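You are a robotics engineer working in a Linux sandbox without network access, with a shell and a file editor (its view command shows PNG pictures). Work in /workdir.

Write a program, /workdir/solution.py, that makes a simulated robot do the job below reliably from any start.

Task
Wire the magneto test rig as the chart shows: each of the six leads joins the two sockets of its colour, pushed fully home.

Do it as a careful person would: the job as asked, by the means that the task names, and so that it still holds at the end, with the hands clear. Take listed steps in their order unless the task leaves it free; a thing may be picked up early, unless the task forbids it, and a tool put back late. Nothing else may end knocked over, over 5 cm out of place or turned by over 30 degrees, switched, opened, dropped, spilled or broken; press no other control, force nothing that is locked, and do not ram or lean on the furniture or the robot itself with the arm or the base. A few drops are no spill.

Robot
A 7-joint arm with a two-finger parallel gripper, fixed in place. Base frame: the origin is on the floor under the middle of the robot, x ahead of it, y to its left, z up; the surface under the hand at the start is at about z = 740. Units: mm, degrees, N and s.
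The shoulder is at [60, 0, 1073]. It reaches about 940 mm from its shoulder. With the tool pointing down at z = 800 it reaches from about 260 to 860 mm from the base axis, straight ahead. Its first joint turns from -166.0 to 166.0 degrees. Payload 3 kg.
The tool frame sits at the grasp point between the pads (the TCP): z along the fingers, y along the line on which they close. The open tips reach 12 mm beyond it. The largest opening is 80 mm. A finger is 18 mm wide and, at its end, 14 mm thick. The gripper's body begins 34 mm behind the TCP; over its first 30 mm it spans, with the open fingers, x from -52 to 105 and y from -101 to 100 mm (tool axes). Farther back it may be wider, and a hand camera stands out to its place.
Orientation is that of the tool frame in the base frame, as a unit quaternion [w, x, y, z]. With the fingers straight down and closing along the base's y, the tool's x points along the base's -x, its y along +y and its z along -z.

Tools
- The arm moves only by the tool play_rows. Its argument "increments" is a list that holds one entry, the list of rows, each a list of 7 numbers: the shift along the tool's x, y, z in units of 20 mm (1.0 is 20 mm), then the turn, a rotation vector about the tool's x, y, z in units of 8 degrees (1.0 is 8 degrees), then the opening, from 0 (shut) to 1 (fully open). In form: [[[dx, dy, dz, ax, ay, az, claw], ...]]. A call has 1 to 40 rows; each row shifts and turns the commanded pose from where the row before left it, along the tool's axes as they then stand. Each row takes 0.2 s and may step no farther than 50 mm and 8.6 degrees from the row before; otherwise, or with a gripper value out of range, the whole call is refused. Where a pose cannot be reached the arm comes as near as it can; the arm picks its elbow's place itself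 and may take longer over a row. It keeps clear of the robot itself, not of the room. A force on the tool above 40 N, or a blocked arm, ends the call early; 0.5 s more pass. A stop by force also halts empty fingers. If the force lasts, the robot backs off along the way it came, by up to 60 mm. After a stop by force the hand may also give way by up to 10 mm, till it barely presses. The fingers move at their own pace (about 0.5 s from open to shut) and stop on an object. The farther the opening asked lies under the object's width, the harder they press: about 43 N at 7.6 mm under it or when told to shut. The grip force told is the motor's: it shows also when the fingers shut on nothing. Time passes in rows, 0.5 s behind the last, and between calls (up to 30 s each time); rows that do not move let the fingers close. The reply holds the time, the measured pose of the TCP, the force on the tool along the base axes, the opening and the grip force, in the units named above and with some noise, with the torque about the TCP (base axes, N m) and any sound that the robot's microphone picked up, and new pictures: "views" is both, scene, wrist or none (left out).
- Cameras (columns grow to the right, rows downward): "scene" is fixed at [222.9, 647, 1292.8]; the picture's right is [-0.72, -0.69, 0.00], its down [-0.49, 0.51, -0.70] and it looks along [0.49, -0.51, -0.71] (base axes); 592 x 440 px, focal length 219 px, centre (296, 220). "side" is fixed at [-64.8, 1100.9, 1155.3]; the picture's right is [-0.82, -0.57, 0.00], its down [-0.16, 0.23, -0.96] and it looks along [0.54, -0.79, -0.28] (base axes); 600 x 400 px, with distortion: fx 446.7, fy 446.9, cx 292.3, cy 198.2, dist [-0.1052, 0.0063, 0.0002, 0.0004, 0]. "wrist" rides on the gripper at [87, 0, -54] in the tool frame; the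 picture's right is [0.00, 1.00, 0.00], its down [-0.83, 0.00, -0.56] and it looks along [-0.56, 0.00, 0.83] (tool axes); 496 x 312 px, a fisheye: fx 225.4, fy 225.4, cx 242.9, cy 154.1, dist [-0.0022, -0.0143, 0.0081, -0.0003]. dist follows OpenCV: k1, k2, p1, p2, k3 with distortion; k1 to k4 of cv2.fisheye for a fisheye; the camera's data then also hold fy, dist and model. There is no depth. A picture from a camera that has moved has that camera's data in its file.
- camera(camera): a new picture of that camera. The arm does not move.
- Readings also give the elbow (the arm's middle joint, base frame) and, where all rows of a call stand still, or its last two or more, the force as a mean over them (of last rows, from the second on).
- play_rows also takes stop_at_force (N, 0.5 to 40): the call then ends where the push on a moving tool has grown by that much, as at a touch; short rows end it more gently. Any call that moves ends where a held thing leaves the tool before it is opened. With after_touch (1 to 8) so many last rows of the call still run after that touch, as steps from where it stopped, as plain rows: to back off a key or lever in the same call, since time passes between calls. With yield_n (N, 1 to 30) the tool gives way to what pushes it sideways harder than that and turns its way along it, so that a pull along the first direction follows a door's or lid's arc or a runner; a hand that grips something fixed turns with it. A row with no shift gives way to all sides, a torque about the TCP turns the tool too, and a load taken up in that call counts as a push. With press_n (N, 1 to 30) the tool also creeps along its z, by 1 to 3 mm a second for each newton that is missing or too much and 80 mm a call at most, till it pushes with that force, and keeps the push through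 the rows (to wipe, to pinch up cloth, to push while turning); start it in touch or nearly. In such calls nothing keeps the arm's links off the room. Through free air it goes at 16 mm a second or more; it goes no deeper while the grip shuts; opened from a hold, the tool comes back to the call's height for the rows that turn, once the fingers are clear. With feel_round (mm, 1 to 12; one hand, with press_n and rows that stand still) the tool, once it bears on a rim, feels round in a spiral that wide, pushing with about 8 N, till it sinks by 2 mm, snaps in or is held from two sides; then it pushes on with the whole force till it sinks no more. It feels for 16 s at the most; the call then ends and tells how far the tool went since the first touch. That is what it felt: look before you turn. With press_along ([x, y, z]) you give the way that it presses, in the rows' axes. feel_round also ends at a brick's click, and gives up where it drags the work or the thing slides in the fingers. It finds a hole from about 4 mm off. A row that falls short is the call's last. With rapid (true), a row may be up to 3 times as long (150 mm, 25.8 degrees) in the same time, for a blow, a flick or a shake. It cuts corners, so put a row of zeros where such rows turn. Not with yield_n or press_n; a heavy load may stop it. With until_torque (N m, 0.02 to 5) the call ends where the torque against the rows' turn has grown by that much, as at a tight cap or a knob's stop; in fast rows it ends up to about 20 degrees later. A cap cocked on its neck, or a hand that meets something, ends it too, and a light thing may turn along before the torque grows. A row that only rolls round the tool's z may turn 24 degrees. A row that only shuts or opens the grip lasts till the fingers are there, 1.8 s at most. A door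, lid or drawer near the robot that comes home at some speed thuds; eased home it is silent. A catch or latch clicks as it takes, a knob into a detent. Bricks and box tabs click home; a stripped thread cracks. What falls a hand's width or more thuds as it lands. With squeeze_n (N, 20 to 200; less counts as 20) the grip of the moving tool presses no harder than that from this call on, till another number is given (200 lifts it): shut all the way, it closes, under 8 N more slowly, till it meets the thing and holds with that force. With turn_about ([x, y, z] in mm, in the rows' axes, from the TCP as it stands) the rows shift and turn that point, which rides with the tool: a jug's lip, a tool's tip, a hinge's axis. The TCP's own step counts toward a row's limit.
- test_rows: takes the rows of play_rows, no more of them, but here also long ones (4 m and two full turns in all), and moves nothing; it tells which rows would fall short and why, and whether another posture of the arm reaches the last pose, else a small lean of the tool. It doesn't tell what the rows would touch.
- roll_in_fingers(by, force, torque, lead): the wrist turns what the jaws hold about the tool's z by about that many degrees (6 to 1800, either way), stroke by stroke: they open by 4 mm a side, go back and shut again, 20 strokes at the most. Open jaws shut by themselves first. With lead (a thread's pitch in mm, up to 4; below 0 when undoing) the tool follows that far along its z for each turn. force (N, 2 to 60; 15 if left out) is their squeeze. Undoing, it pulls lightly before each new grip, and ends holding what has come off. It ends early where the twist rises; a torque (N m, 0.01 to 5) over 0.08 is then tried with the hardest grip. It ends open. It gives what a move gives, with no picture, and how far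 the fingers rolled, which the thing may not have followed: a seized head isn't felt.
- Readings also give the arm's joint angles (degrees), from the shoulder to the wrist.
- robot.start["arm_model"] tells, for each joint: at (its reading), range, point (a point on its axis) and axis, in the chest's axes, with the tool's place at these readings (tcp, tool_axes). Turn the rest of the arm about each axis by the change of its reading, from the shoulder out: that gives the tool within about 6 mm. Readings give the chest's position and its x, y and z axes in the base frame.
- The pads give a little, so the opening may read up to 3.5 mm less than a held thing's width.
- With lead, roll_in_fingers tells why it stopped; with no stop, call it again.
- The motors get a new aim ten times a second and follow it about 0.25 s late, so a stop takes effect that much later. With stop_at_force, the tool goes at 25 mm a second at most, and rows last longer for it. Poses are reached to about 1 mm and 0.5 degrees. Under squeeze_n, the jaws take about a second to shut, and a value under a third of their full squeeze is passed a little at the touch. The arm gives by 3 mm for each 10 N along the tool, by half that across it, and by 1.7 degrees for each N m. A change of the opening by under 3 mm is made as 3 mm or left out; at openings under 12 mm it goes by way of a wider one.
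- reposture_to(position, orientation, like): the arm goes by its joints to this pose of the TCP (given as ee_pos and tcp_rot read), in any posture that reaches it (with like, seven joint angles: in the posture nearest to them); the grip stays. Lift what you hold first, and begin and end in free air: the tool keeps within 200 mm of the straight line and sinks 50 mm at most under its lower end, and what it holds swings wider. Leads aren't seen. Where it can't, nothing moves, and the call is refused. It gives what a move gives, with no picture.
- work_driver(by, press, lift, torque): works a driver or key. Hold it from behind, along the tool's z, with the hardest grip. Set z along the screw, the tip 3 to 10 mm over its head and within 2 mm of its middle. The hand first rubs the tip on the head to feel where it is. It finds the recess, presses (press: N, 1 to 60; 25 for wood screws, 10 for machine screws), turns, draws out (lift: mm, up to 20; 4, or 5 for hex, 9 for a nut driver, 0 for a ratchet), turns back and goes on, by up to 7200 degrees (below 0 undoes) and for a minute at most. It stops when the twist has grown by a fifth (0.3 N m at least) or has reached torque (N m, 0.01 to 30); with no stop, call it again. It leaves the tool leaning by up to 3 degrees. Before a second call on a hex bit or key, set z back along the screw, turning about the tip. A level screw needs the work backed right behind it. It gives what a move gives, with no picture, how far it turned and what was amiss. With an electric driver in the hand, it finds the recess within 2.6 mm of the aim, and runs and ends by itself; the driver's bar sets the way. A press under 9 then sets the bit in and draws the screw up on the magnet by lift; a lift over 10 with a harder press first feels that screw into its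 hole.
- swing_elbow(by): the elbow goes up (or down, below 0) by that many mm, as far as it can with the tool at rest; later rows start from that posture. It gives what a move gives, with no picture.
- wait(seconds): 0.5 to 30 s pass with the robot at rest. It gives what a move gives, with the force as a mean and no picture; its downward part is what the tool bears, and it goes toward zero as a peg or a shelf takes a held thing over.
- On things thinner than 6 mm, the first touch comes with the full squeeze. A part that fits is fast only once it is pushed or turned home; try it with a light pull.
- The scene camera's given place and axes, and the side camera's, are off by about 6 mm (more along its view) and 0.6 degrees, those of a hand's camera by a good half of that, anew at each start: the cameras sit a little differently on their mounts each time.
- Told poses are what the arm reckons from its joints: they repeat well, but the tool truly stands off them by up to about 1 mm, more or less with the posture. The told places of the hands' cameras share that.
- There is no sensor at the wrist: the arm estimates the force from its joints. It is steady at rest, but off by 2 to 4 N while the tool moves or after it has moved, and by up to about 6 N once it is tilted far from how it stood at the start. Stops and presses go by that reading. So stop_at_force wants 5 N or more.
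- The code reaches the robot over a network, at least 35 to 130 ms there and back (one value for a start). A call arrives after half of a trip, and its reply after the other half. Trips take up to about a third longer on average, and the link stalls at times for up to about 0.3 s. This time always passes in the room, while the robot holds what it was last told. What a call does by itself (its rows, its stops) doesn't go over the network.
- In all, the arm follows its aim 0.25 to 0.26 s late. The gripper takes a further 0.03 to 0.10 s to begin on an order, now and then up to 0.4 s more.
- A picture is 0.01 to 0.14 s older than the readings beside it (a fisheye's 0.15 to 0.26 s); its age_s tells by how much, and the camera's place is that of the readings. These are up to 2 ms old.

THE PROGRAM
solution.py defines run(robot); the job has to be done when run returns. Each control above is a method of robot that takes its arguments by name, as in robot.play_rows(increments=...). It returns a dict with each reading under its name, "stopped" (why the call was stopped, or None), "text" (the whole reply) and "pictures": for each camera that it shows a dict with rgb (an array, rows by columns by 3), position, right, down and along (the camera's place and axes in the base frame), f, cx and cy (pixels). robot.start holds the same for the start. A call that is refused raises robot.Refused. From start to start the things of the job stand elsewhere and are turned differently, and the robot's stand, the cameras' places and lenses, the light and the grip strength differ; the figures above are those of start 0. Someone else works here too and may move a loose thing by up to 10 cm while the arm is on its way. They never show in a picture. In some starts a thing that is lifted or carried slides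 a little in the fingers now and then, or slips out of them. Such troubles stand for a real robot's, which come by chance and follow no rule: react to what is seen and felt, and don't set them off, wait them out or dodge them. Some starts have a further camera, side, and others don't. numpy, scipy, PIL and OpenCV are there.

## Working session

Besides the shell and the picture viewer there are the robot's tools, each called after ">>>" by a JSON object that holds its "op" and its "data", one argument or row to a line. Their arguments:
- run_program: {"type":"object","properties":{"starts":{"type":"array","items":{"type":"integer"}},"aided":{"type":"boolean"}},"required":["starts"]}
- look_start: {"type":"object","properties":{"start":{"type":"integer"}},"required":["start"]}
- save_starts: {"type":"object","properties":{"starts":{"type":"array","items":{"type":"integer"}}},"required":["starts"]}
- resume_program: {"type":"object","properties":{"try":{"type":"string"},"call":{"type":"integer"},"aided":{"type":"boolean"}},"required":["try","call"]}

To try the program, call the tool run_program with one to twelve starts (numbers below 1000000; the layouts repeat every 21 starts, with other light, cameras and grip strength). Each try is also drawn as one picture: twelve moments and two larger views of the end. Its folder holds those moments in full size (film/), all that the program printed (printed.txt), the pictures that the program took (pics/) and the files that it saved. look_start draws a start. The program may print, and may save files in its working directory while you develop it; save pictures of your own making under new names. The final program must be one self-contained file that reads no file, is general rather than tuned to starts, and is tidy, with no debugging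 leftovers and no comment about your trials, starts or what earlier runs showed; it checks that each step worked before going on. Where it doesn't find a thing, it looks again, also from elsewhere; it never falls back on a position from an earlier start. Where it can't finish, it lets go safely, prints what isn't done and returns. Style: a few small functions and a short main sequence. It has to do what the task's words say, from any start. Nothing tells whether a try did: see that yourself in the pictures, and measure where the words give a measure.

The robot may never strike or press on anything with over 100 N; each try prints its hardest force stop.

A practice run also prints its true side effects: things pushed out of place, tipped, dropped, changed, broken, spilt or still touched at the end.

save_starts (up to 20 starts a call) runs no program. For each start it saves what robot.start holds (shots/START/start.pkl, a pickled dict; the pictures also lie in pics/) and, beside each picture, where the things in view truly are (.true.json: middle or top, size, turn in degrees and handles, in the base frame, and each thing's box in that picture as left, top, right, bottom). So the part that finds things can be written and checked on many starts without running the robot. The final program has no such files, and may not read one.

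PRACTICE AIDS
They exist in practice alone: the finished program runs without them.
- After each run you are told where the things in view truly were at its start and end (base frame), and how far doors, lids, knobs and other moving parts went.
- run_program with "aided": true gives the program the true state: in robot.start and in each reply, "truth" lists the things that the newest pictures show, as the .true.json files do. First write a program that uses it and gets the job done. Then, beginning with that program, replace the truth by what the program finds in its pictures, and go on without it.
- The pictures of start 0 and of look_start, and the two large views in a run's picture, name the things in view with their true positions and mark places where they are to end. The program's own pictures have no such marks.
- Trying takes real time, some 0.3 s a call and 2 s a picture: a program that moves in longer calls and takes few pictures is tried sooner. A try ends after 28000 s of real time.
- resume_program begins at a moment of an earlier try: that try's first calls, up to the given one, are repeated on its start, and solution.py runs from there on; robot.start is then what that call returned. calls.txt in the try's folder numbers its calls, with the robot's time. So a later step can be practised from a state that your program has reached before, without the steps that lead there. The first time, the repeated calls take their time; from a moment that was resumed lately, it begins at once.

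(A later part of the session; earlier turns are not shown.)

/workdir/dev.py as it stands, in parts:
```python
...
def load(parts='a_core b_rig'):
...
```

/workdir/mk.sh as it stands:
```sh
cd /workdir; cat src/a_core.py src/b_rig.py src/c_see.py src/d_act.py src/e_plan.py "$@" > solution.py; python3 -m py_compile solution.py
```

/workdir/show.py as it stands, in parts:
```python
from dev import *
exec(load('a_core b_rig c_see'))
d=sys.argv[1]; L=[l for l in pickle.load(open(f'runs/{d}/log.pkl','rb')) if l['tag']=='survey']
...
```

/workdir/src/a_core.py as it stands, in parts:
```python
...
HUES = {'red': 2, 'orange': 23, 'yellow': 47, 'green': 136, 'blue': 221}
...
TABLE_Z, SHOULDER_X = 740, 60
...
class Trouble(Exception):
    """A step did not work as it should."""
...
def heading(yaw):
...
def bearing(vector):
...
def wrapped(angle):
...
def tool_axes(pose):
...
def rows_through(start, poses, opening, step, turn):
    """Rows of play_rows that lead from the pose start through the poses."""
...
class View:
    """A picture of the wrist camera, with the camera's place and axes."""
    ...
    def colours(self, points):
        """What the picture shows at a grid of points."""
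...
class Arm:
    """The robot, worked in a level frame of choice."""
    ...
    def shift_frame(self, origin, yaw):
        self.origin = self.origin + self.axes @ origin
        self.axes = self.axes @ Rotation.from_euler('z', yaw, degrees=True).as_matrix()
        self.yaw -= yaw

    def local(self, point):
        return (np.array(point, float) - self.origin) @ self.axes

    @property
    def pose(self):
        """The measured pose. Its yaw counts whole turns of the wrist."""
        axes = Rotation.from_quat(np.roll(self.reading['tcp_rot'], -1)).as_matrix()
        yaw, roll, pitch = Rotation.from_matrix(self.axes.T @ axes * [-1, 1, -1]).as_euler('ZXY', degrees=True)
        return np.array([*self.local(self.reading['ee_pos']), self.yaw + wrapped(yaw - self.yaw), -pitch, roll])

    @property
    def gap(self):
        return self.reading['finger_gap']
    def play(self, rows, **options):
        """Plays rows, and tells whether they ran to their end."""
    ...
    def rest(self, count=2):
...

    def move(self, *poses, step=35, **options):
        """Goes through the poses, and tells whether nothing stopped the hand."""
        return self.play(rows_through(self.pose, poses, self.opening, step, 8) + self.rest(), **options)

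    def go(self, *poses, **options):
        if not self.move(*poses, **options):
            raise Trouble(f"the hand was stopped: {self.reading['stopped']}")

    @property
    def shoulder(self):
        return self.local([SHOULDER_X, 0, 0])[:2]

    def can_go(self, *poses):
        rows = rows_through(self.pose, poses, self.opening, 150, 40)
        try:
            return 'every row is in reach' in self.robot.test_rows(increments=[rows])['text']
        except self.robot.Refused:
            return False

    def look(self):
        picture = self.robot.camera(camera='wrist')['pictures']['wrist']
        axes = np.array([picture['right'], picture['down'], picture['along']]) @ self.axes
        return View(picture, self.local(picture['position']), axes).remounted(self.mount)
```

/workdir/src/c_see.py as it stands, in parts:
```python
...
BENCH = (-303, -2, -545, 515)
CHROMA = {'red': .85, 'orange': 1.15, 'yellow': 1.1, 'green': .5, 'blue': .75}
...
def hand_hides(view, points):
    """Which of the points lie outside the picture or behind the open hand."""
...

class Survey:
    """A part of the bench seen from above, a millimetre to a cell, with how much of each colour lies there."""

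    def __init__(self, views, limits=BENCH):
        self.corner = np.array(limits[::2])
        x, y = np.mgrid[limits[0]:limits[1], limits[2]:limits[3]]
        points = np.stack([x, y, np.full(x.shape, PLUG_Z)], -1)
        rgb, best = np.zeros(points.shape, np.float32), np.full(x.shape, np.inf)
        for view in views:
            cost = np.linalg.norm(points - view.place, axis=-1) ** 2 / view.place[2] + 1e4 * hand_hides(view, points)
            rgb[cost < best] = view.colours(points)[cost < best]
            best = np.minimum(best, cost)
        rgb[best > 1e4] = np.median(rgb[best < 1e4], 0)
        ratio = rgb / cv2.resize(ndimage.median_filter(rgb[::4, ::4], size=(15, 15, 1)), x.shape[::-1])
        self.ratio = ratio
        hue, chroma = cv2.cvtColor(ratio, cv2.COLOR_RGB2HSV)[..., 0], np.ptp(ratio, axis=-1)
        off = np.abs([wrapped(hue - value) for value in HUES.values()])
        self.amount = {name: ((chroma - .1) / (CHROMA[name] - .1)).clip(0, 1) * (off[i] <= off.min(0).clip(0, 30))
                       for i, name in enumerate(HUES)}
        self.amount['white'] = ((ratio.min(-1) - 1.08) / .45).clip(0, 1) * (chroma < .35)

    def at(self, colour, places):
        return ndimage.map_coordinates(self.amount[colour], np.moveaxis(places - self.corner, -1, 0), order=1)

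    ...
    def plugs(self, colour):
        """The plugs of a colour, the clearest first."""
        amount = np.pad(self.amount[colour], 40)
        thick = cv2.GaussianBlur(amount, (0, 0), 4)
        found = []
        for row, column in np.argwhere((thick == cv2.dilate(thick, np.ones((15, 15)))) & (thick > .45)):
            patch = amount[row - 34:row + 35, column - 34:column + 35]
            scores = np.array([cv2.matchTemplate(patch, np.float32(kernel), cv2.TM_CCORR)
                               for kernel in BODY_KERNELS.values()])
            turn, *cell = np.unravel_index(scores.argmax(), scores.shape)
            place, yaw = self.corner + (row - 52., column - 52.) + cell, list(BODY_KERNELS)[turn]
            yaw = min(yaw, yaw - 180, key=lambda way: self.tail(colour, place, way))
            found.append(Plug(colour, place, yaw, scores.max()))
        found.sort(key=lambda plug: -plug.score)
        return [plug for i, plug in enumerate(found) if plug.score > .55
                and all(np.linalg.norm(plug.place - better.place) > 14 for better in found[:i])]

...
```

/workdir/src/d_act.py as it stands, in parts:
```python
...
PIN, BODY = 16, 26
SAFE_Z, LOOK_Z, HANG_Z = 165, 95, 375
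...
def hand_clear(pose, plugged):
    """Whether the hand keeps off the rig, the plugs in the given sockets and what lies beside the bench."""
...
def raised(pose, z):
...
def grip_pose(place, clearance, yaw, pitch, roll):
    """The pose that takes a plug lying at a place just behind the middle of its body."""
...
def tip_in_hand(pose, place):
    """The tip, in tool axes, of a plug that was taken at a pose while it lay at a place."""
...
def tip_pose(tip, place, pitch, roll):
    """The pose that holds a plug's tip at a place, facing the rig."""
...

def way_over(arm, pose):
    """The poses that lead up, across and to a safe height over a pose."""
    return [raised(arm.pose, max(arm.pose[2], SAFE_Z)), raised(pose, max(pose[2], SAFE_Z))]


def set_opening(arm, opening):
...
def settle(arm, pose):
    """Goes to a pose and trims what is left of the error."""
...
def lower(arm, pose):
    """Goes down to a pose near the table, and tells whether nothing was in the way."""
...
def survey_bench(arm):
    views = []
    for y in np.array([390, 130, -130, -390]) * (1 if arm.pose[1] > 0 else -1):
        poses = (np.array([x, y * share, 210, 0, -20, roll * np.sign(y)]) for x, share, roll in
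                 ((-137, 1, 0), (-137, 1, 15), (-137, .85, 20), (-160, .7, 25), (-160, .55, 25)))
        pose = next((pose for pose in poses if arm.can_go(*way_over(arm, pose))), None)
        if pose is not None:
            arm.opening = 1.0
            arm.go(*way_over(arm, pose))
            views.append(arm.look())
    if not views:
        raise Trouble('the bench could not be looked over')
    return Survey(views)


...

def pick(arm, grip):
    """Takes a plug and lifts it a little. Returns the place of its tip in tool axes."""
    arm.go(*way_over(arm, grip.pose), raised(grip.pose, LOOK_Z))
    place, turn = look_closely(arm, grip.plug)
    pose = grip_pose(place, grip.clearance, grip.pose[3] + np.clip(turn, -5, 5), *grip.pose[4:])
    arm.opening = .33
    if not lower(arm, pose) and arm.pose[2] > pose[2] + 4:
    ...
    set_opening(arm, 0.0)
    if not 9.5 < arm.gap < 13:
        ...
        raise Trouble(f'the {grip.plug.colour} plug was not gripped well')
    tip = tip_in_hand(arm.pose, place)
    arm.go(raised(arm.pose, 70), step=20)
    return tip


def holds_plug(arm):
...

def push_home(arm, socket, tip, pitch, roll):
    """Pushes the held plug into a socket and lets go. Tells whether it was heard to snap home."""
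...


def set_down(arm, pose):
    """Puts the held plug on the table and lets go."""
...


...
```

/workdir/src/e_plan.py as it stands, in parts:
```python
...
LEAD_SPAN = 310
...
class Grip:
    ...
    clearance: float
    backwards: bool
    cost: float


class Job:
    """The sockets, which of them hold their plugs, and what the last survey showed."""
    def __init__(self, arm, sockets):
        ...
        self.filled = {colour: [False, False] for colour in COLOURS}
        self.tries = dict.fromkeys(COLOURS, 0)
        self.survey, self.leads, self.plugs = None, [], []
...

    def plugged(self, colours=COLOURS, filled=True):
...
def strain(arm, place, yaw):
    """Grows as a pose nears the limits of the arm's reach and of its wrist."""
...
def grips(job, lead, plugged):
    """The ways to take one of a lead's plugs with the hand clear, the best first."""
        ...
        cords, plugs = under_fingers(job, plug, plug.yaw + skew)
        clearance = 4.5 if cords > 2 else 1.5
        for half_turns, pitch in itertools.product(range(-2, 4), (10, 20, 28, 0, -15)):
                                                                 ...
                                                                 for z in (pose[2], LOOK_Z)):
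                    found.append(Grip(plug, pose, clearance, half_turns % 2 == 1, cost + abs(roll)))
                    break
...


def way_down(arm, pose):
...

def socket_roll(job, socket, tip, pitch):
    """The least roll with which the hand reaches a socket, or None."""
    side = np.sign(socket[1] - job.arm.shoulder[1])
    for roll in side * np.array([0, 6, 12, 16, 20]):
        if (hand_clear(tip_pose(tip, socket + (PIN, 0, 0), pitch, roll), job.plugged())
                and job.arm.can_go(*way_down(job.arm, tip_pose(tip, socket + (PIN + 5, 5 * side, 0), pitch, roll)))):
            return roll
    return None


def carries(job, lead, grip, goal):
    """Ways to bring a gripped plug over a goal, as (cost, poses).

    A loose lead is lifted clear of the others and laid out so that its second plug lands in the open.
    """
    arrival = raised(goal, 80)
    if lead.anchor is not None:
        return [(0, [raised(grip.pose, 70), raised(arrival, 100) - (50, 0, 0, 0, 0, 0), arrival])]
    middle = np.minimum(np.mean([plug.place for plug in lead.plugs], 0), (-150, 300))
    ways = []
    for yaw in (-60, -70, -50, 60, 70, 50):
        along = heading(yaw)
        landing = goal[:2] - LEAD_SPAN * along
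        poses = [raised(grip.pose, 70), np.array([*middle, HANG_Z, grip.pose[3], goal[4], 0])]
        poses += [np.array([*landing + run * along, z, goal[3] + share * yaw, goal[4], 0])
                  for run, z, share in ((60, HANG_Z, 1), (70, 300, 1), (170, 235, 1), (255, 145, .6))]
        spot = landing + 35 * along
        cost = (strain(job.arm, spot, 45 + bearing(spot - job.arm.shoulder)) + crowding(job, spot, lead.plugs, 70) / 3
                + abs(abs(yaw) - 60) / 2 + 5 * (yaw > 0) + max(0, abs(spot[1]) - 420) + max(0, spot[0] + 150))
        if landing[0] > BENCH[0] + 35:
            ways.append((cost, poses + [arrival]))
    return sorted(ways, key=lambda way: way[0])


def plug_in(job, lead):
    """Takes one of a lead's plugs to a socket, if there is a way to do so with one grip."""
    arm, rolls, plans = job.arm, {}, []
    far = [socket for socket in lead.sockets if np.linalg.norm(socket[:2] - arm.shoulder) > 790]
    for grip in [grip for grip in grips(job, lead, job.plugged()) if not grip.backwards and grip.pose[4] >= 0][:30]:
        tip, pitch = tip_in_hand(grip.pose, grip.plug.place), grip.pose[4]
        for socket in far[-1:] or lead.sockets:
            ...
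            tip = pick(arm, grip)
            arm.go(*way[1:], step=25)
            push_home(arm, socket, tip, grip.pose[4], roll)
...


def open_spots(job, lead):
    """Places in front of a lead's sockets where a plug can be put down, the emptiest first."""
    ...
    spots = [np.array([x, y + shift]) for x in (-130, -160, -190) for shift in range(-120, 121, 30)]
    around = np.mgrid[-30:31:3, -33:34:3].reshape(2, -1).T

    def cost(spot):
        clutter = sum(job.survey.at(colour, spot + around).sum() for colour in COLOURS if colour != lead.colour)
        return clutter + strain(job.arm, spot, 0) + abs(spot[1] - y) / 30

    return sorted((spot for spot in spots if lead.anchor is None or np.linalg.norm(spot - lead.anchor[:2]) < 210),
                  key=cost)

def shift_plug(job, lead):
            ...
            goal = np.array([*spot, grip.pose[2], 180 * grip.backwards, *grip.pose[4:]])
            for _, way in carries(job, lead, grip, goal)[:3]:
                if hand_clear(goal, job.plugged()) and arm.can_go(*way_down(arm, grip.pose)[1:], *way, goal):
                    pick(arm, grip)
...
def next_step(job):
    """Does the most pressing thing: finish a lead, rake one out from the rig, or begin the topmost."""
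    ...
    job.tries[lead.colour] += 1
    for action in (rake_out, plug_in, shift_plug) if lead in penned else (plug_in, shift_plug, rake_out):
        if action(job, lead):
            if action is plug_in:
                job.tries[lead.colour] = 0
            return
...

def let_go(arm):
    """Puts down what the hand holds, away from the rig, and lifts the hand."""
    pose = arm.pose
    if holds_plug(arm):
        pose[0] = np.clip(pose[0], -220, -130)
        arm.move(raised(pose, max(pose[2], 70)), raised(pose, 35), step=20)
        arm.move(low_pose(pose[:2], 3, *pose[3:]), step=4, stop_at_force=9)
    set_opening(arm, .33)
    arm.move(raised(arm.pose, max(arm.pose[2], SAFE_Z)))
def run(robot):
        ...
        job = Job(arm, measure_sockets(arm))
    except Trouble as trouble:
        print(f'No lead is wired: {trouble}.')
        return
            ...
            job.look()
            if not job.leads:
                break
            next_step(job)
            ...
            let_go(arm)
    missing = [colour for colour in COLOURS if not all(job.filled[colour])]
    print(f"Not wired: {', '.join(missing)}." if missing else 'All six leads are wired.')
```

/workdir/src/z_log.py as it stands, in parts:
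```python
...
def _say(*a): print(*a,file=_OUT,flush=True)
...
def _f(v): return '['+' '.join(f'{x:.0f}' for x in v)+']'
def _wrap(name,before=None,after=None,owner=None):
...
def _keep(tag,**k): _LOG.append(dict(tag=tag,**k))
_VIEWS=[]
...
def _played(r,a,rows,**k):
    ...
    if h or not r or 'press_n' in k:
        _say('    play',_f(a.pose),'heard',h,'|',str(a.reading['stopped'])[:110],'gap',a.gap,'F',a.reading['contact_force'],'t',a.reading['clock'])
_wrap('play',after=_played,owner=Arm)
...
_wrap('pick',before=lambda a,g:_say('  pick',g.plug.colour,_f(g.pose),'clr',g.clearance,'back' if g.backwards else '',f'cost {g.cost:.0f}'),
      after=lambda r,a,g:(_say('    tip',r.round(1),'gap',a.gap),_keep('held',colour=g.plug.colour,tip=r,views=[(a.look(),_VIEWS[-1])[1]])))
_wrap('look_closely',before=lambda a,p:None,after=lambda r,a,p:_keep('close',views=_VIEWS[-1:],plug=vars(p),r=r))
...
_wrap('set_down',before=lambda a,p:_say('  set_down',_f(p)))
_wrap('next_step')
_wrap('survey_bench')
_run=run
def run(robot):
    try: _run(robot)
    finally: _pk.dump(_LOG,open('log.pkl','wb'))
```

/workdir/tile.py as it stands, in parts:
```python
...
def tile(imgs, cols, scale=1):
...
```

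View /workdir/v/a.png

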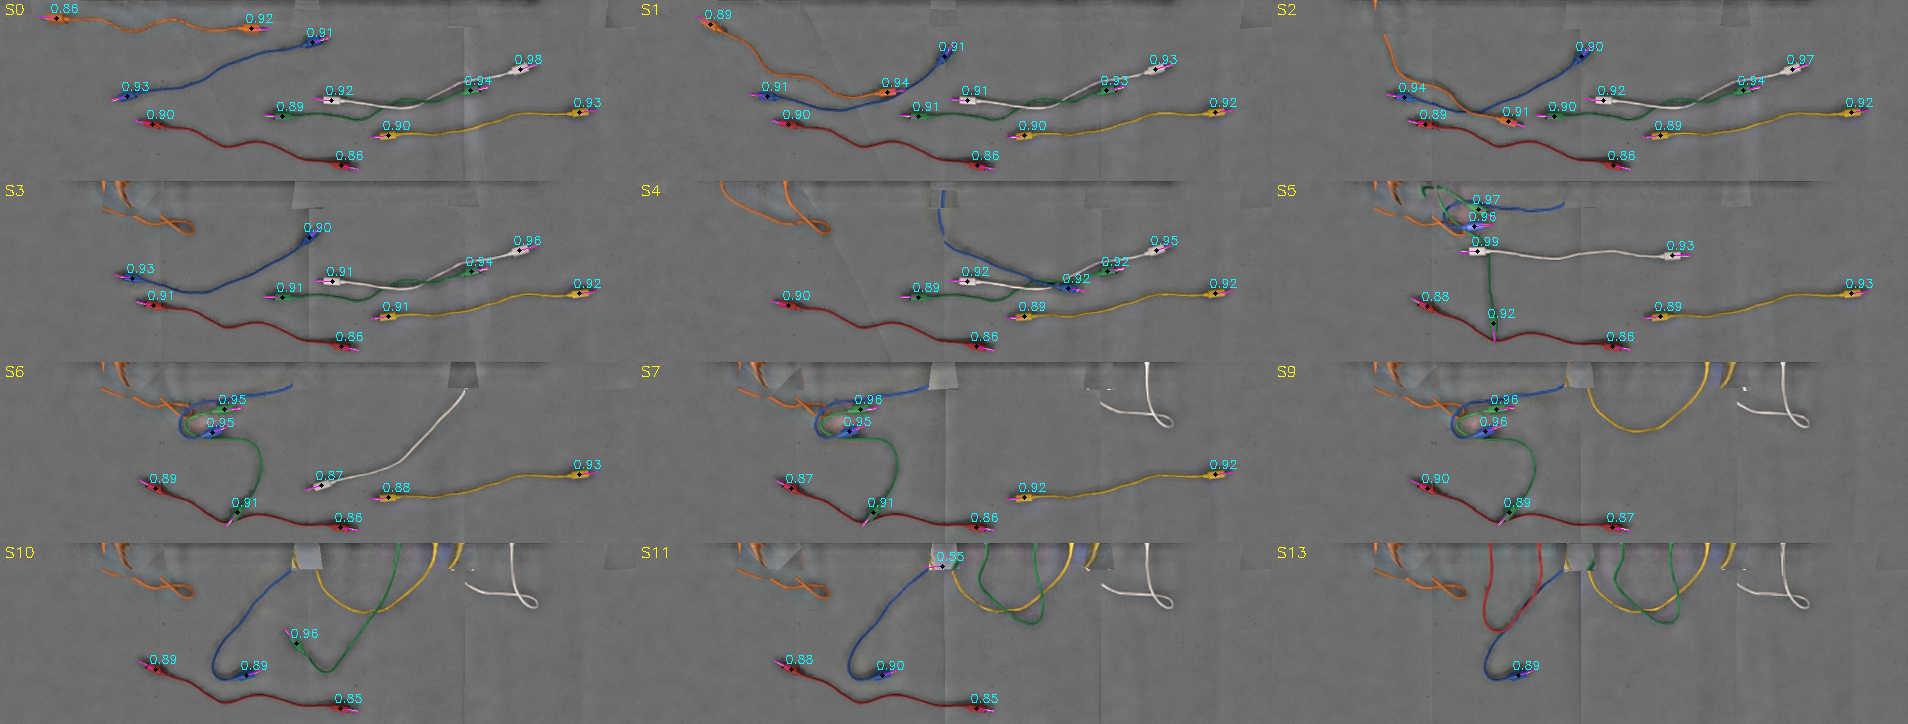

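```bash
cd /workdir && cat > t_in.py <<'EOF'
from dev import *
exec(load('a_core b_rig c_see'))
LL=pickle.load(open(f'runs/{sys.argv[1]}/log.pkl','rb')); S=LL[0]['S']; L=[l for l in LL if l['tag']=='survey']
V=[View(*v[:3]) for v in L[int(sys.argv[2])]['views']]
ims=[]
for c in S:
  for s in S[c]:
    vs=sorted([v for v in V if not hand_hides(v,s-(20,0,0))],key=lambda v:np.linalg.norm(v.place-s))
    v=vs[0]
    x,y=np.mgrid[15:-60:-.3,25:-25:-.3]
    im=v.colours(np.stack([x,y+s[1],x*0+51],-1)).astype(np.uint8)[...,::-1].copy()
    for X in (0,-26): cv2.line(im,(0,int((15-X)/.3)),(20,int((15-X)/.3)),(255,255,0))
    cv2.putText(im,f'{s[1]:.0f} {v.place[1]-s[1]:.0f}',(2,240),0,.45,(0,255,255)); ims.append(im)
top=tile(ims,12)
H=[l for l in LL if l['tag'] in('held','prepush')]
hs=[cv2.resize(l['views'][0][0]['rgb'][150:275,180:305,::-1],(167,167)) for l in H]
cv2.imwrite('v/a.png',np.vstack([top,tile(hs[0::2],12),tile(hs[1::2],12)]))
EOF
python3 t_in.py 012_start0 13; grep -n -B3 -A3 "^2[0-9][0-9] 30[3-5]" runs/012_start0/calls.txt | head -12
```

```text
233-233 285.5 s play_rows
234-234 286.7 s play_rows
235-235 301.2 s play_rows
236:236 303.0 s play_rows
237:237 303.7 s play_rows
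238:238 303.8 s test_rows
239:239 303.8 s test_rows
240:240 303.9 s test_rows
241:241 303.9 s test_rows
242:242 303.9 s test_rows
243:243 304.0 s test_rows
244:244 304.0 s test_rows
```

View /workdir/v/a.png

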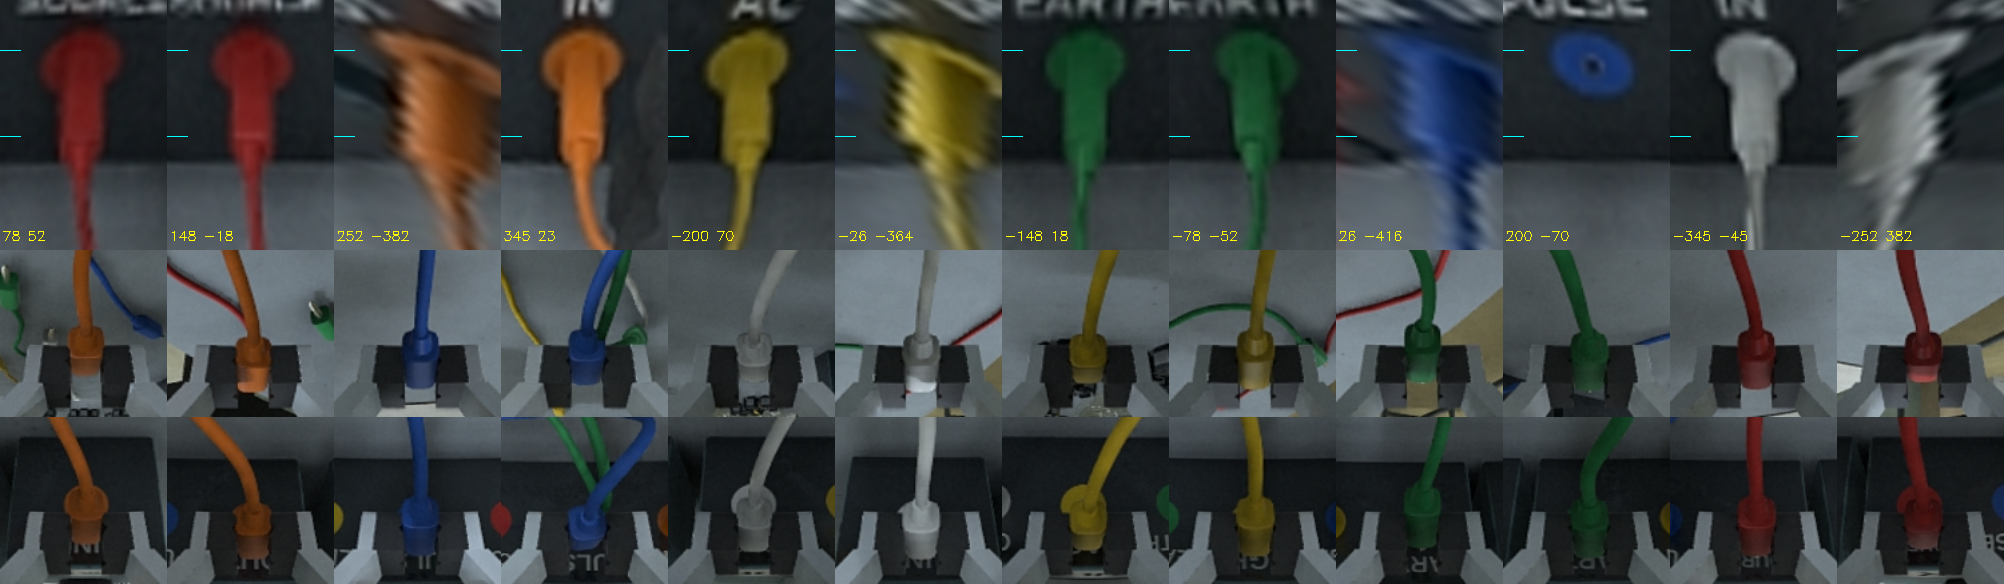

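```bash
cd /workdir && cat > res.py <<'EOF'
# python3 res.py RUN SURVEYINDEX  -> src/z_res.py : skips the calibration, for resume_program
import pickle,sys,numpy as np
LL=pickle.load(open(f'runs/{sys.argv[1]}/log.pkl','rb')); c=LL[0]
F=[l for l in LL if l['tag']=='survey'][int(sys.argv[2])]['filled']
S={k:[np.round(p,2).tolist() for p in v] for k,v in c['S'].items()}
open('src/z_res.py','w').write(f'''

def face_rig(arm):
    arm.origin,arm.axes,arm.mount=np.array({c['origin'].tolist()}),np.array({c['axes'].tolist()}),np.array({c['mount'].tolist()})
    arm.yaw=arm.pose[3]
def measure_sockets(arm): return {{k:[np.array(p) for p in v] for k,v in {S}.items()}}
_init=Job.__init__
def _i(s,*a): _init(s,*a); s.filled={F}
Job.__init__=_i
''')
EOF
python3 res.py 012_start0 6; cat > src/z_exp.py <<'EOF'
def run(robot):
    arm=Arm(robot); face_rig(arm); arm.opening=.3
    print(arm.pose.round(1),arm.reading['joint angles'])
    for poses in (way_over(arm,np.array([-137,-130,210,0,-20,0.])),[np.array([-137,-130,210,0,-20,0.])]):
        rows=rows_through(arm.pose,poses,.3,150,40); print(np.round(rows,2))
        try: print(robot.test_rows(increments=[rows])['text'])
        except robot.Refused as e: print('refused',e)
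EOF
sh mk.sh src/z_res.py src/z_exp.py
```

```text
(no output)
```

>>> {"op": "resume_program", "data": {
  "try": "runs/012_start0",
  "call": 237
}}

```text
start 0: the program ran to its end; ended at 304 s after 2 calls; force stops 0; side effects: none; picture: runs/013_start0/film.png
truly, at the start (base frame, mm): orange lead middle [533.0, 577.0, 742.0]; orange plug middle [541.0, 742.0, 746.0], turned 20.0 degrees; orange plug middle [524.0, 412.0, 746.0], turned 32.0 degrees; blue lead middle [457.0, 466.0, 742.0]; blue plug middle [411.0, 625.0, 746.0], turned 179.0 degrees; blue plug middle [503.0, 308.0, 746.0], turned -179.0 degrees; red lead middle [331.0, 422.0, 742.0]; red plug middle [366.0, 583.0, 746.0], turned 6.0 degrees; red plug middle [296.0, 261.0, 746.0], turned 13.0 degrees; yellow lead middle [366.0, 28.0, 742.0]; yellow plug middle [346.0, 192.0, 746.0], turned 172.0 degrees; yellow plug middle [386.0, -136.0, 746.0], turned 173.0 degrees; green lead middle [391.0, 205.0, 744.0]; green plug middle [379.0, 369.0, 746.0], turned -166.0 degrees; green plug middle [422.0, 44.0, 746.0], turned -76.0 degrees; white lead middle [416.0, 122.0, 744.0]
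truly, at the end (base frame, mm): orange lead middle [504.0, 579.0, 763.0]; orange plug middle [561.0, 572.0, 785.0], turned -117.0 degrees; orange plug middle [566.0, 665.0, 785.0], turned 98.0 degrees; blue lead middle [498.0, 451.0, 755.0]; blue plug middle [566.0, 346.0, 785.0], turned -82.0 degrees; blue plug middle [456.0, 475.0, 749.0], turned -157.0 degrees; red lead middle [316.0, 425.0, 742.0]; red plug middle [364.0, 580.0, 746.0], turned 21.0 degrees; red plug middle [296.0, 261.0, 746.0], turned 85.0 degrees; yellow lead middle [365.0, 28.0, 742.0]; yellow plug middle [346.0, 192.0, 746.0], turned 142.0 degrees; yellow plug middle [386.0, -136.0, 746.0], turned 112.0 degrees; green lead middle [428.0, 453.0, 749.0]; green plug middle [318.0, 442.0, 748.0], turned -128.0 degrees; green plug middle [493.0, 456.0, 746.0], turned 7.0 degrees; white lead middle [436.0, 155.0, 755.0]
[-2.710e+01 -2.527e+02  6.450e+01 -2.000e-01  1.860e+01 -7.000e-01] [-163.6, -22.8, 163.8, 143.4, -49.3, -6.2, 52.5]
[[-1.61 -0.06 -4.76  0.    0.    0.    0.3 ]
 [ 2.24  3.04 -1.98 -0.04  2.42 -0.01  0.3 ]
 [ 2.77  3.06 -1.11 -0.04  2.42 -0.02  0.3 ]]
would fall short: row 1 (row 1: joint 1, 3 at its end (1 is at the shoulder); short by 90.0 mm and 1.0 degrees; another posture of the arm reaches the last pose)
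[[ 1.44  3.01 -4.36 -0.04  2.42 -0.01  0.3 ]
 [ 2.8   3.04 -3.62 -0.04  2.42 -0.02  0.3 ]]
would fall short: row 1, 2 (row 1: joint 1, 3 at its end (1 is at the shoulder); short by 107.0 mm and 19.0 degrees; another posture of the arm reaches the last pose)
```

```bash
cd /workdir; cat runs/013*/printed.txt
```

```text
[-2.710e+01 -2.527e+02  6.450e+01 -2.000e-01  1.860e+01 -7.000e-01] [-163.6, -22.8, 163.8, 143.4, -49.3, -6.2, 52.5]
[[-1.61 -0.06 -4.76  0.    0.    0.    0.3 ]
 [ 2.24  3.04 -1.98 -0.04  2.42 -0.01  0.3 ]
 [ 2.77  3.06 -1.11 -0.04  2.42 -0.02  0.3 ]]
would fall short: row 1 (row 1: joint 1, 3 at its end (1 is at the shoulder); short by 90.0 mm and 1.0 degrees; another posture of the arm reaches the last pose)
[[ 1.44  3.01 -4.36 -0.04  2.42 -0.01  0.3 ]
 [ 2.8   3.04 -3.62 -0.04  2.42 -0.02  0.3 ]]
would fall short: row 1, 2 (row 1: joint 1, 3 at its end (1 is at the shoulder); short by 107.0 mm and 19.0 degrees; another posture of the arm reaches the last pose)
```

```bash
cd /workdir && python3 - <<'EOF'
def sub(f,a,b):
    s=open(f).read(); assert s.count(a)==1,(f,a,s.count(a)); open(f,'w').write(s.replace(a,b))
def between(f,a,b,new):
    s=open(f).read(); i=s.index(a); j=s.index(b,i); open(f,'w').write(s[:i]+new+s[j:])
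f='src/a_core.py'
between(f,'    def move(self','    @property\n    def shoulder','''    def move(self, *poses, step=35, **options):
        """Goes through the poses, and tells whether the hand got there."""
        played = self.play(rows_through(self.pose, poses, self.opening, step, 8) + self.rest(), **options)
        return played and np.abs(self.pose - poses[-1]).max() < 6

    def go(self, *poses, **options):
        if not self.move(*poses, **options):
            raise Trouble(f"the hand did not get to its goal ({self.reading['stopped'] or 'it fell short'})")

    def unwind(self, pose):
        """Goes to a pose by the joints, into the posture that has the elbow up."""
        position, axes = self.origin + self.axes @ pose[:3], self.axes @ tool_axes(pose)
        azimuth = bearing(position - (SHOULDER_X, 0, 0))
        like = [azimuth, 0, 0, 120, 0, 50, azimuth - pose[3] - bearing(self.axes[:, 0])]
        try:
            self.reading = self.robot.reposture_to(position=position.tolist(), like=np.array(like).tolist(),
                                                   orientation=np.roll(Rotation.from_matrix(axes).as_quat(), 1).tolist())
            self.yaw = pose[3]
        except self.robot.Refused:
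            self.reading = self.robot.swing_elbow(by=200)

''')
f='src/c_see.py'
s=open(f).read().replace('plug.score > .55','plug.score > .6')
s+='''def plug_end(view, socket):
    """How far the plug in a socket stands out to the end of its body, or None if the socket is empty."""
    out = np.arange(10, 46, .25)
    x, y = np.meshgrid(socket[0] - out, socket[1] + np.array([-4.5, 4.5, -15, 15]))
    value = view.colours(np.stack([x, y, np.full(x.shape, socket[2] - 5.5)], -1)).max(-1)
    near = (out > 17) & (out < 23)
    level, ground = np.median(value[:2, near]), np.median(value[2:, near])
    if level < 1.35 * ground:
        return None
    ended = (value[:2] < (level + ground) / 2).any(0) & (out > 22)
    return out[ended.argmax()] if ended.any() else out[-1]


def strays(view, colour):
    """Where the picture shows leads of other colours just behind the fingertips."""
    u, v = view.centre.astype(int)
    ratio = view.rgb[v - 5:v + 60, u - 50:u + 50].clip(1)
    ratio = ratio / np.median(ratio, (0, 1))
    amounts = colour_amounts(ratio)
    return np.max([amounts[name] for name in COLOURS if name != colour], 0) > .35


'''
a=s.index("        hue, chroma = cv2.cvtColor"); b=s.index("    def at(self")
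s=s[:a]+"        self.amount = colour_amounts(ratio)\n\n"+s[b:]
s=s.replace('''class Survey:''','''def colour_amounts(ratio):
    """How much of each colour there is in a picture that has been divided by the colour of the table."""
    hue, chroma = cv2.cvtColor(ratio, cv2.COLOR_RGB2HSV)[..., 0], np.ptp(ratio, axis=-1)
    off = np.abs([wrapped(hue - value) for value in HUES.values()])
    amounts = {name: ((chroma - .1) / (CHROMA[name] - .1)).clip(0, 1) * (off[i] <= off.min(0).clip(0, 30))
               for i, name in enumerate(HUES)}
    return {**amounts, 'white': ((ratio.min(-1) - 1.08) / .45).clip(0, 1) * (chroma < .35)}


class Survey:''')
open(f,'w').write(s)
f='src/d_act.py'
sub(f,'''    views = []
    for y in''','''    views = []
    if abs(arm.reading['joint angles'][2]) > 25:
        arm.move(raised(arm.pose, 280))
        arm.unwind(np.array([-150, np.clip(arm.pose[1], -200, 100), 280, 0, 0, 0]))
    for y in''')
sub(f,'''    tip = tip_in_hand(arm.pose, place)
    arm.go(raised(arm.pose, 70), step=20)
    return tip
''','''    pose = arm.pose
    if grip.cluttered and caught_another(arm, grip.plug.colour):
        set_down(arm, pose)
        raise Trouble(f'another lead came up with the {grip.plug.colour} plug')
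    return tip_in_hand(pose, place)
''')
sub(f,'''def pick(arm, grip):
    """Takes a plug and lifts it a little. Returns the place of its tip in tool axes."""''','''def caught_another(arm, colour):
    """Lifts the held plug, and tells whether a lead of another colour moves along with it."""
    pose, masks = arm.pose, []
    for shift, z in ((0, 60), (20, 100)):
        arm.go(raised(pose, z) - (shift, 0, 0, 0, 0, 0), step=20)
        masks.append(strays(arm.look(), colour))
    return ndimage.binary_erosion(masks[0] & masks[1], iterations=2).sum() > 25


def pick(arm, grip):
    """Takes a plug. Returns the place of its tip in tool axes."""''')
between(f,'def push_home','def set_down','''def push(arm, socket, tip, pitch, roll, force):
    """Pushes the held plug straight on. Tells whether it is in the socket, and whether it snapped home."""
    arm.move(tip_pose(tip, socket + (PIN + 9, 0, 0), pitch, roll), step=2, stop_at_force=force)
    snapped = 'snap' in str(arm.reading.get('heard'))
    return snapped or tip_place(arm, tip)[0] > socket[0] + 6, snapped


def push_home(arm, socket, tip, pitch, roll):
    """Pushes the held plug into a socket, feeling for the hole if need be, and lets go."""
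    settle(arm, tip_pose(tip, socket - (7, 0, 0), pitch, roll))
    aim = socket
    for _ in range(3):
        inside, snapped = push(arm, aim, tip, pitch, roll, 27)
        if inside:
            if not snapped:
                push(arm, aim, tip, pitch, roll, 36)
            set_opening(arm, .3)
            arm.go(raised(arm.pose, 100))
            return
        arm.go(tip_pose(tip, aim - (6, 0, 0), pitch, roll), step=4)
        arm.play(arm.rest(3), press_n=20, feel_round=9, press_along=tool_axes(arm.pose)[0].tolist())
        if not holds_plug(arm):
            break
        aim = np.array([socket[0], *tip_place(arm, tip)[1:]])
    raise Trouble('the plug did not find its socket')


def look_at_socket(arm, socket):
    """A view from behind of the plug in a socket."""
    side = np.sign(socket[1] - arm.shoulder[1])
    poses = (np.array([-55, socket[1] - side * back, 130, 0, 10, side * roll])
             for back, roll in ((0, 0), (25, 10), (50, 20), (80, 25)))
    pose = next((pose for pose in poses if arm.can_go(pose)), None)
    if pose is None:
        raise Trouble('a socket could not be looked at')
    arm.opening = 1.0
    arm.go(raised(arm.pose, max(arm.pose[2], 130)), pose)
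    return arm.look()


''')
sub(f,'''def way_over(''','''def tip_place(arm, tip):
    return arm.pose[:3] + tool_axes(arm.pose) @ tip


def way_over(''')
f='src/e_plan.py'
sub(f,'''    backwards: bool
''','''    cluttered: bool
    backwards: bool
''')
sub(f,"clearance = 4.5 if cords > 2 else 1.5","clearance = 1.5 if cords < 3 else 4.5 if job.tries[lead.colour] % 2 else 7")
sub(f,"Grip(plug, pose, clearance, half_turns","Grip(plug, pose, clearance, cords > 0, half_turns")
between(f,'def socket_roll','def open_spots','''def socket_roll(job, socket, tip, pitch):
    """The least roll with which the hand reaches a socket, or None."""
    side = np.sign(socket[1] - job.arm.shoulder[1])
    others = [other for other in job.plugged() if other is not socket]
    for roll in side * np.array([0, 6, 12, 16, 20]):
        if (hand_clear(tip_pose(tip, socket + (PIN, 0, 0), pitch, roll), others)
                and job.arm.can_go(*way_down(job.arm, tip_pose(tip, socket + (PIN + 8, 5 * side, 0), pitch, roll)))):
            return roll
    return None


def clutter(job, lead, spot, radius):
    """The share of the bench round a spot that other leads cover."""
    around = spot + np.mgrid[-radius:radius + 1:3, -radius:radius + 1:3].reshape(2, -1).T
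    return sum(job.survey.at(colour, around).mean() for colour in COLOURS if colour != lead.colour)


def carries(job, lead, grip, goal, side):
    """Ways to bring a gripped plug over a goal, as (cost, poses), with the cord lifted off the other leads.

    A loose lead is laid out so that its second plug lands in the open, best to the given side.
    """
    arrival, lifted = raised(goal, 80), raised(grip.pose, 100)
    if lead.anchor is not None:
        top = (lifted + arrival) / 2
        top[:3] = -115, (top[1] + lead.anchor[1]) / 2, 215
        return [(0, [lifted, top, raised(arrival, 110) - (40, 0, 0, 0, 0, 0), arrival])]
    middle = np.minimum(np.mean([plug.place for plug in lead.plugs], 0), (-150, 300))
    ways = []
    for slant in (-50, -60, -70, 50, 60, 70):
        along, yaw = heading(slant), goal[3] + slant / 2
        landing = goal[:2] - LEAD_SPAN * along
        poses = [lifted, np.array([*middle, HANG_Z, (grip.pose[3] + yaw) / 2, goal[4], 0])]
        poses += [np.array([*landing + 60 * heading(yaw - goal[3]) + run * along, z, yaw, goal[4], 0])
                  for run, z in ((0, HANG_Z), (10, 300), (110, 235), (195, 145))]
        spot = landing + 35 * along
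        cost = (strain(job.arm, spot, 45 + bearing(spot - job.arm.shoulder)) + 150 * clutter(job, lead, spot, 45)
                + abs(abs(slant) - 60) / 2 + 40 * (slant * side > 0) + 5 * (slant > 0)
                + max(0, abs(spot[1]) - 420) + max(0, spot[0] + 150))
        if landing[0] > BENCH[0] + 35:
            ways.append((cost, poses + [arrival]))
    return sorted(ways, key=lambda way: way[0])


def push_again(job, socket, end):
    """Takes hold of a plug that stands out too far from its socket, and pushes it in."""
    arm = job.arm
    for pitch in (10, 20, 28):
        tip = tip_in_hand(grip_pose(np.zeros(2), 1.5, 0, pitch, 0), np.zeros(2))
        roll = socket_roll(job, socket, tip, pitch)
        if roll is not None:
            pose = tip_pose(tip, socket + (BODY + PIN - min(end, BODY + 12), 0, 0), pitch, roll)
            arm.opening = .33
            arm.go(*way_over(arm, pose))
            lower(arm, pose)
            set_opening(arm, 0.0)
            if holds_plug(arm):
                push(arm, socket, tip, pitch, roll, 36)
            set_opening(arm, .3)
            arm.go(raised(arm.pose, 100))
            return


def check_socket(job, colour, socket):
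    """Looks whether a socket holds its plug, and sees that the plug is fully home."""
    index = [own is socket for own in job.sockets[colour]].index(True)
    for tries_left in (2, 1, 0):
        end = plug_end(look_at_socket(job.arm, socket), socket)
        job.filled[colour][index] = end is not None
        job.home[colour][index] = end is not None and end < BODY + 2.5
        if end is None or job.home[colour][index] or not tries_left:
            return
        push_again(job, socket, end)


def plug_in(job, lead):
    """Takes one of a lead's plugs to a socket, if there is a way to do so with one grip."""
    arm, rolls, plans = job.arm, {}, []
    far = [socket for socket in lead.sockets if np.linalg.norm(socket[:2] - arm.shoulder) > 790]
    middle = np.mean(job.sockets[lead.colour], 0)[1]
    for grip in [grip for grip in grips(job, lead, job.plugged()) if not grip.backwards and grip.pose[4] >= 0][:30]:
        tip, pitch = tip_in_hand(grip.pose, grip.plug.place), grip.pose[4]
        for socket in far[-1:] or lead.sockets:
            if (socket[1], pitch) not in rolls:
                rolls[socket[1], pitch] = socket_roll(job, socket, tip, pitch)
            roll = rolls[socket[1], pitch]
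            if roll is not None:
                goal, home = (tip_pose(tip, socket + (x, 0, 0), pitch, roll) for x in (-15, PIN + 5))
                plans += [(grip.cost + abs(roll) / 2 + cost, grip, socket, roll, way, [goal, home, raised(home, 100)])
                          for cost, way in carries(job, lead, grip, goal, np.sign(middle - socket[1]))]
    barred = set()
    for _, grip, socket, roll, way, finish in sorted(plans, key=lambda plan: plan[0])[:120]:
        if grip in barred or not arm.can_go(*way_down(arm, grip.pose)):
            barred.add(grip)
        elif arm.can_go(*way_down(arm, grip.pose), *way, *finish):
            tip = pick(arm, grip)
            arm.go(*way, step=25)
            push_home(arm, socket, tip, grip.pose[4], roll)
            check_socket(job, lead.colour, socket)
            return True
    return False


''')
between(f,'    around = np.mgrid[-30:31:3','    return sorted((spot','''
    def cost(spot):
        return 400 * clutter(job, lead, spot, 33) + strain(job.arm, spot, 0) + abs(spot[1] - y) / 30

''')
sub(f,"carries(job, lead, grip, goal)[:3]","carries(job, lead, grip, goal, 0)[:3]")
sub(f,"arm.can_go(*way_down(arm, grip.pose)[1:], *way, goal)","arm.can_go(*way_down(arm, grip.pose), *way, goal)")
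sub(f,"                    arm.go(*way[1:], step=25)","                    arm.go(*way, step=25)")
sub(f,'''        self.tries = dict''','''        self.home = {colour: [False, False] for colour in COLOURS}
        self.tries = dict''')
sub(f,'''    for action in (rake_out, plug_in, shift_plug) if lead in penned else (plug_in, shift_plug, rake_out):
        if action(job, lead):
            if action is plug_in:
''','''    for action in (rake_out, plug_in, shift_plug) if lead in penned else (plug_in, shift_plug, rake_out):
        if action(job, lead):
            if len(job.plugged([lead.colour], False)) < len(lead.sockets):
''')
between(f,'''            if not job.leads:
                break''','''        except Trouble as trouble:
            print(f'Trying''','''            if job.leads:
                next_step(job)
            elif check_all(job):
                break
''')
sub(f,"if not all(job.filled[colour])]","if not all(job.home[colour])]")
sub(f,'''def let_go(arm):''','''def check_all(job):
    """Looks at every socket once more, and tells whether all plugs are home."""
    for colour, socket in sorted(((colour, socket) for colour in COLOURS for socket in job.sockets[colour]),
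                                 key=lambda pair: pair[1][1] * -np.sign(job.arm.pose[1])):
        check_socket(job, colour, socket)
    return all(all(pair) for pair in job.home.values())


def let_go(arm):''')
f='src/z_log.py'
sub(f,"'gap',a.gap,'F',a.reading['contact_force'],'t',a.reading['clock'])","'gap',a.gap,'F',_f(a.reading['contact_force']),'q',_f(a.reading['joint angles']),'t',round(a.reading['clock']))")
sub(f,"str(a.reading['stopped'])[:110]","str(a.reading['stopped'])[:70]")
sub(f,"after=lambda r,a,g:(_say('    tip',r.round(1),'gap',a.gap)","after=lambda r,a,g:(_say('    tip',r.round(1),'gap',a.gap,'q',_f(a.reading['joint angles']))")
sub(f,"_wrap('next_step')","""_wrap('next_step')
_wrap('plug_end',after=lambda r,v,s:(_say('    end',_f(s[1:2]),r),_keep('end',socket=s,r=r,views=_VIEWS[-1:])))
_wrap('caught_another',after=lambda r,a,c:(_say('    caught',r),_keep('caught',colour=c,r=r,views=_VIEWS[-2:])))
_wrap('unwind',before=lambda a,p:_say('  unwind from',_f(a.reading['joint angles'])),after=lambda r,a,p:_say('     to',_f(a.reading['joint angles']),a.reading['stopped']),owner=Arm)
_wrap('push_again',before=lambda j,s,e:_say('  push_again',_f(s),e))
_wrap('check_all')""")
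EOF
sh mk.sh src/z_log.py
```

```text
(no output)
```

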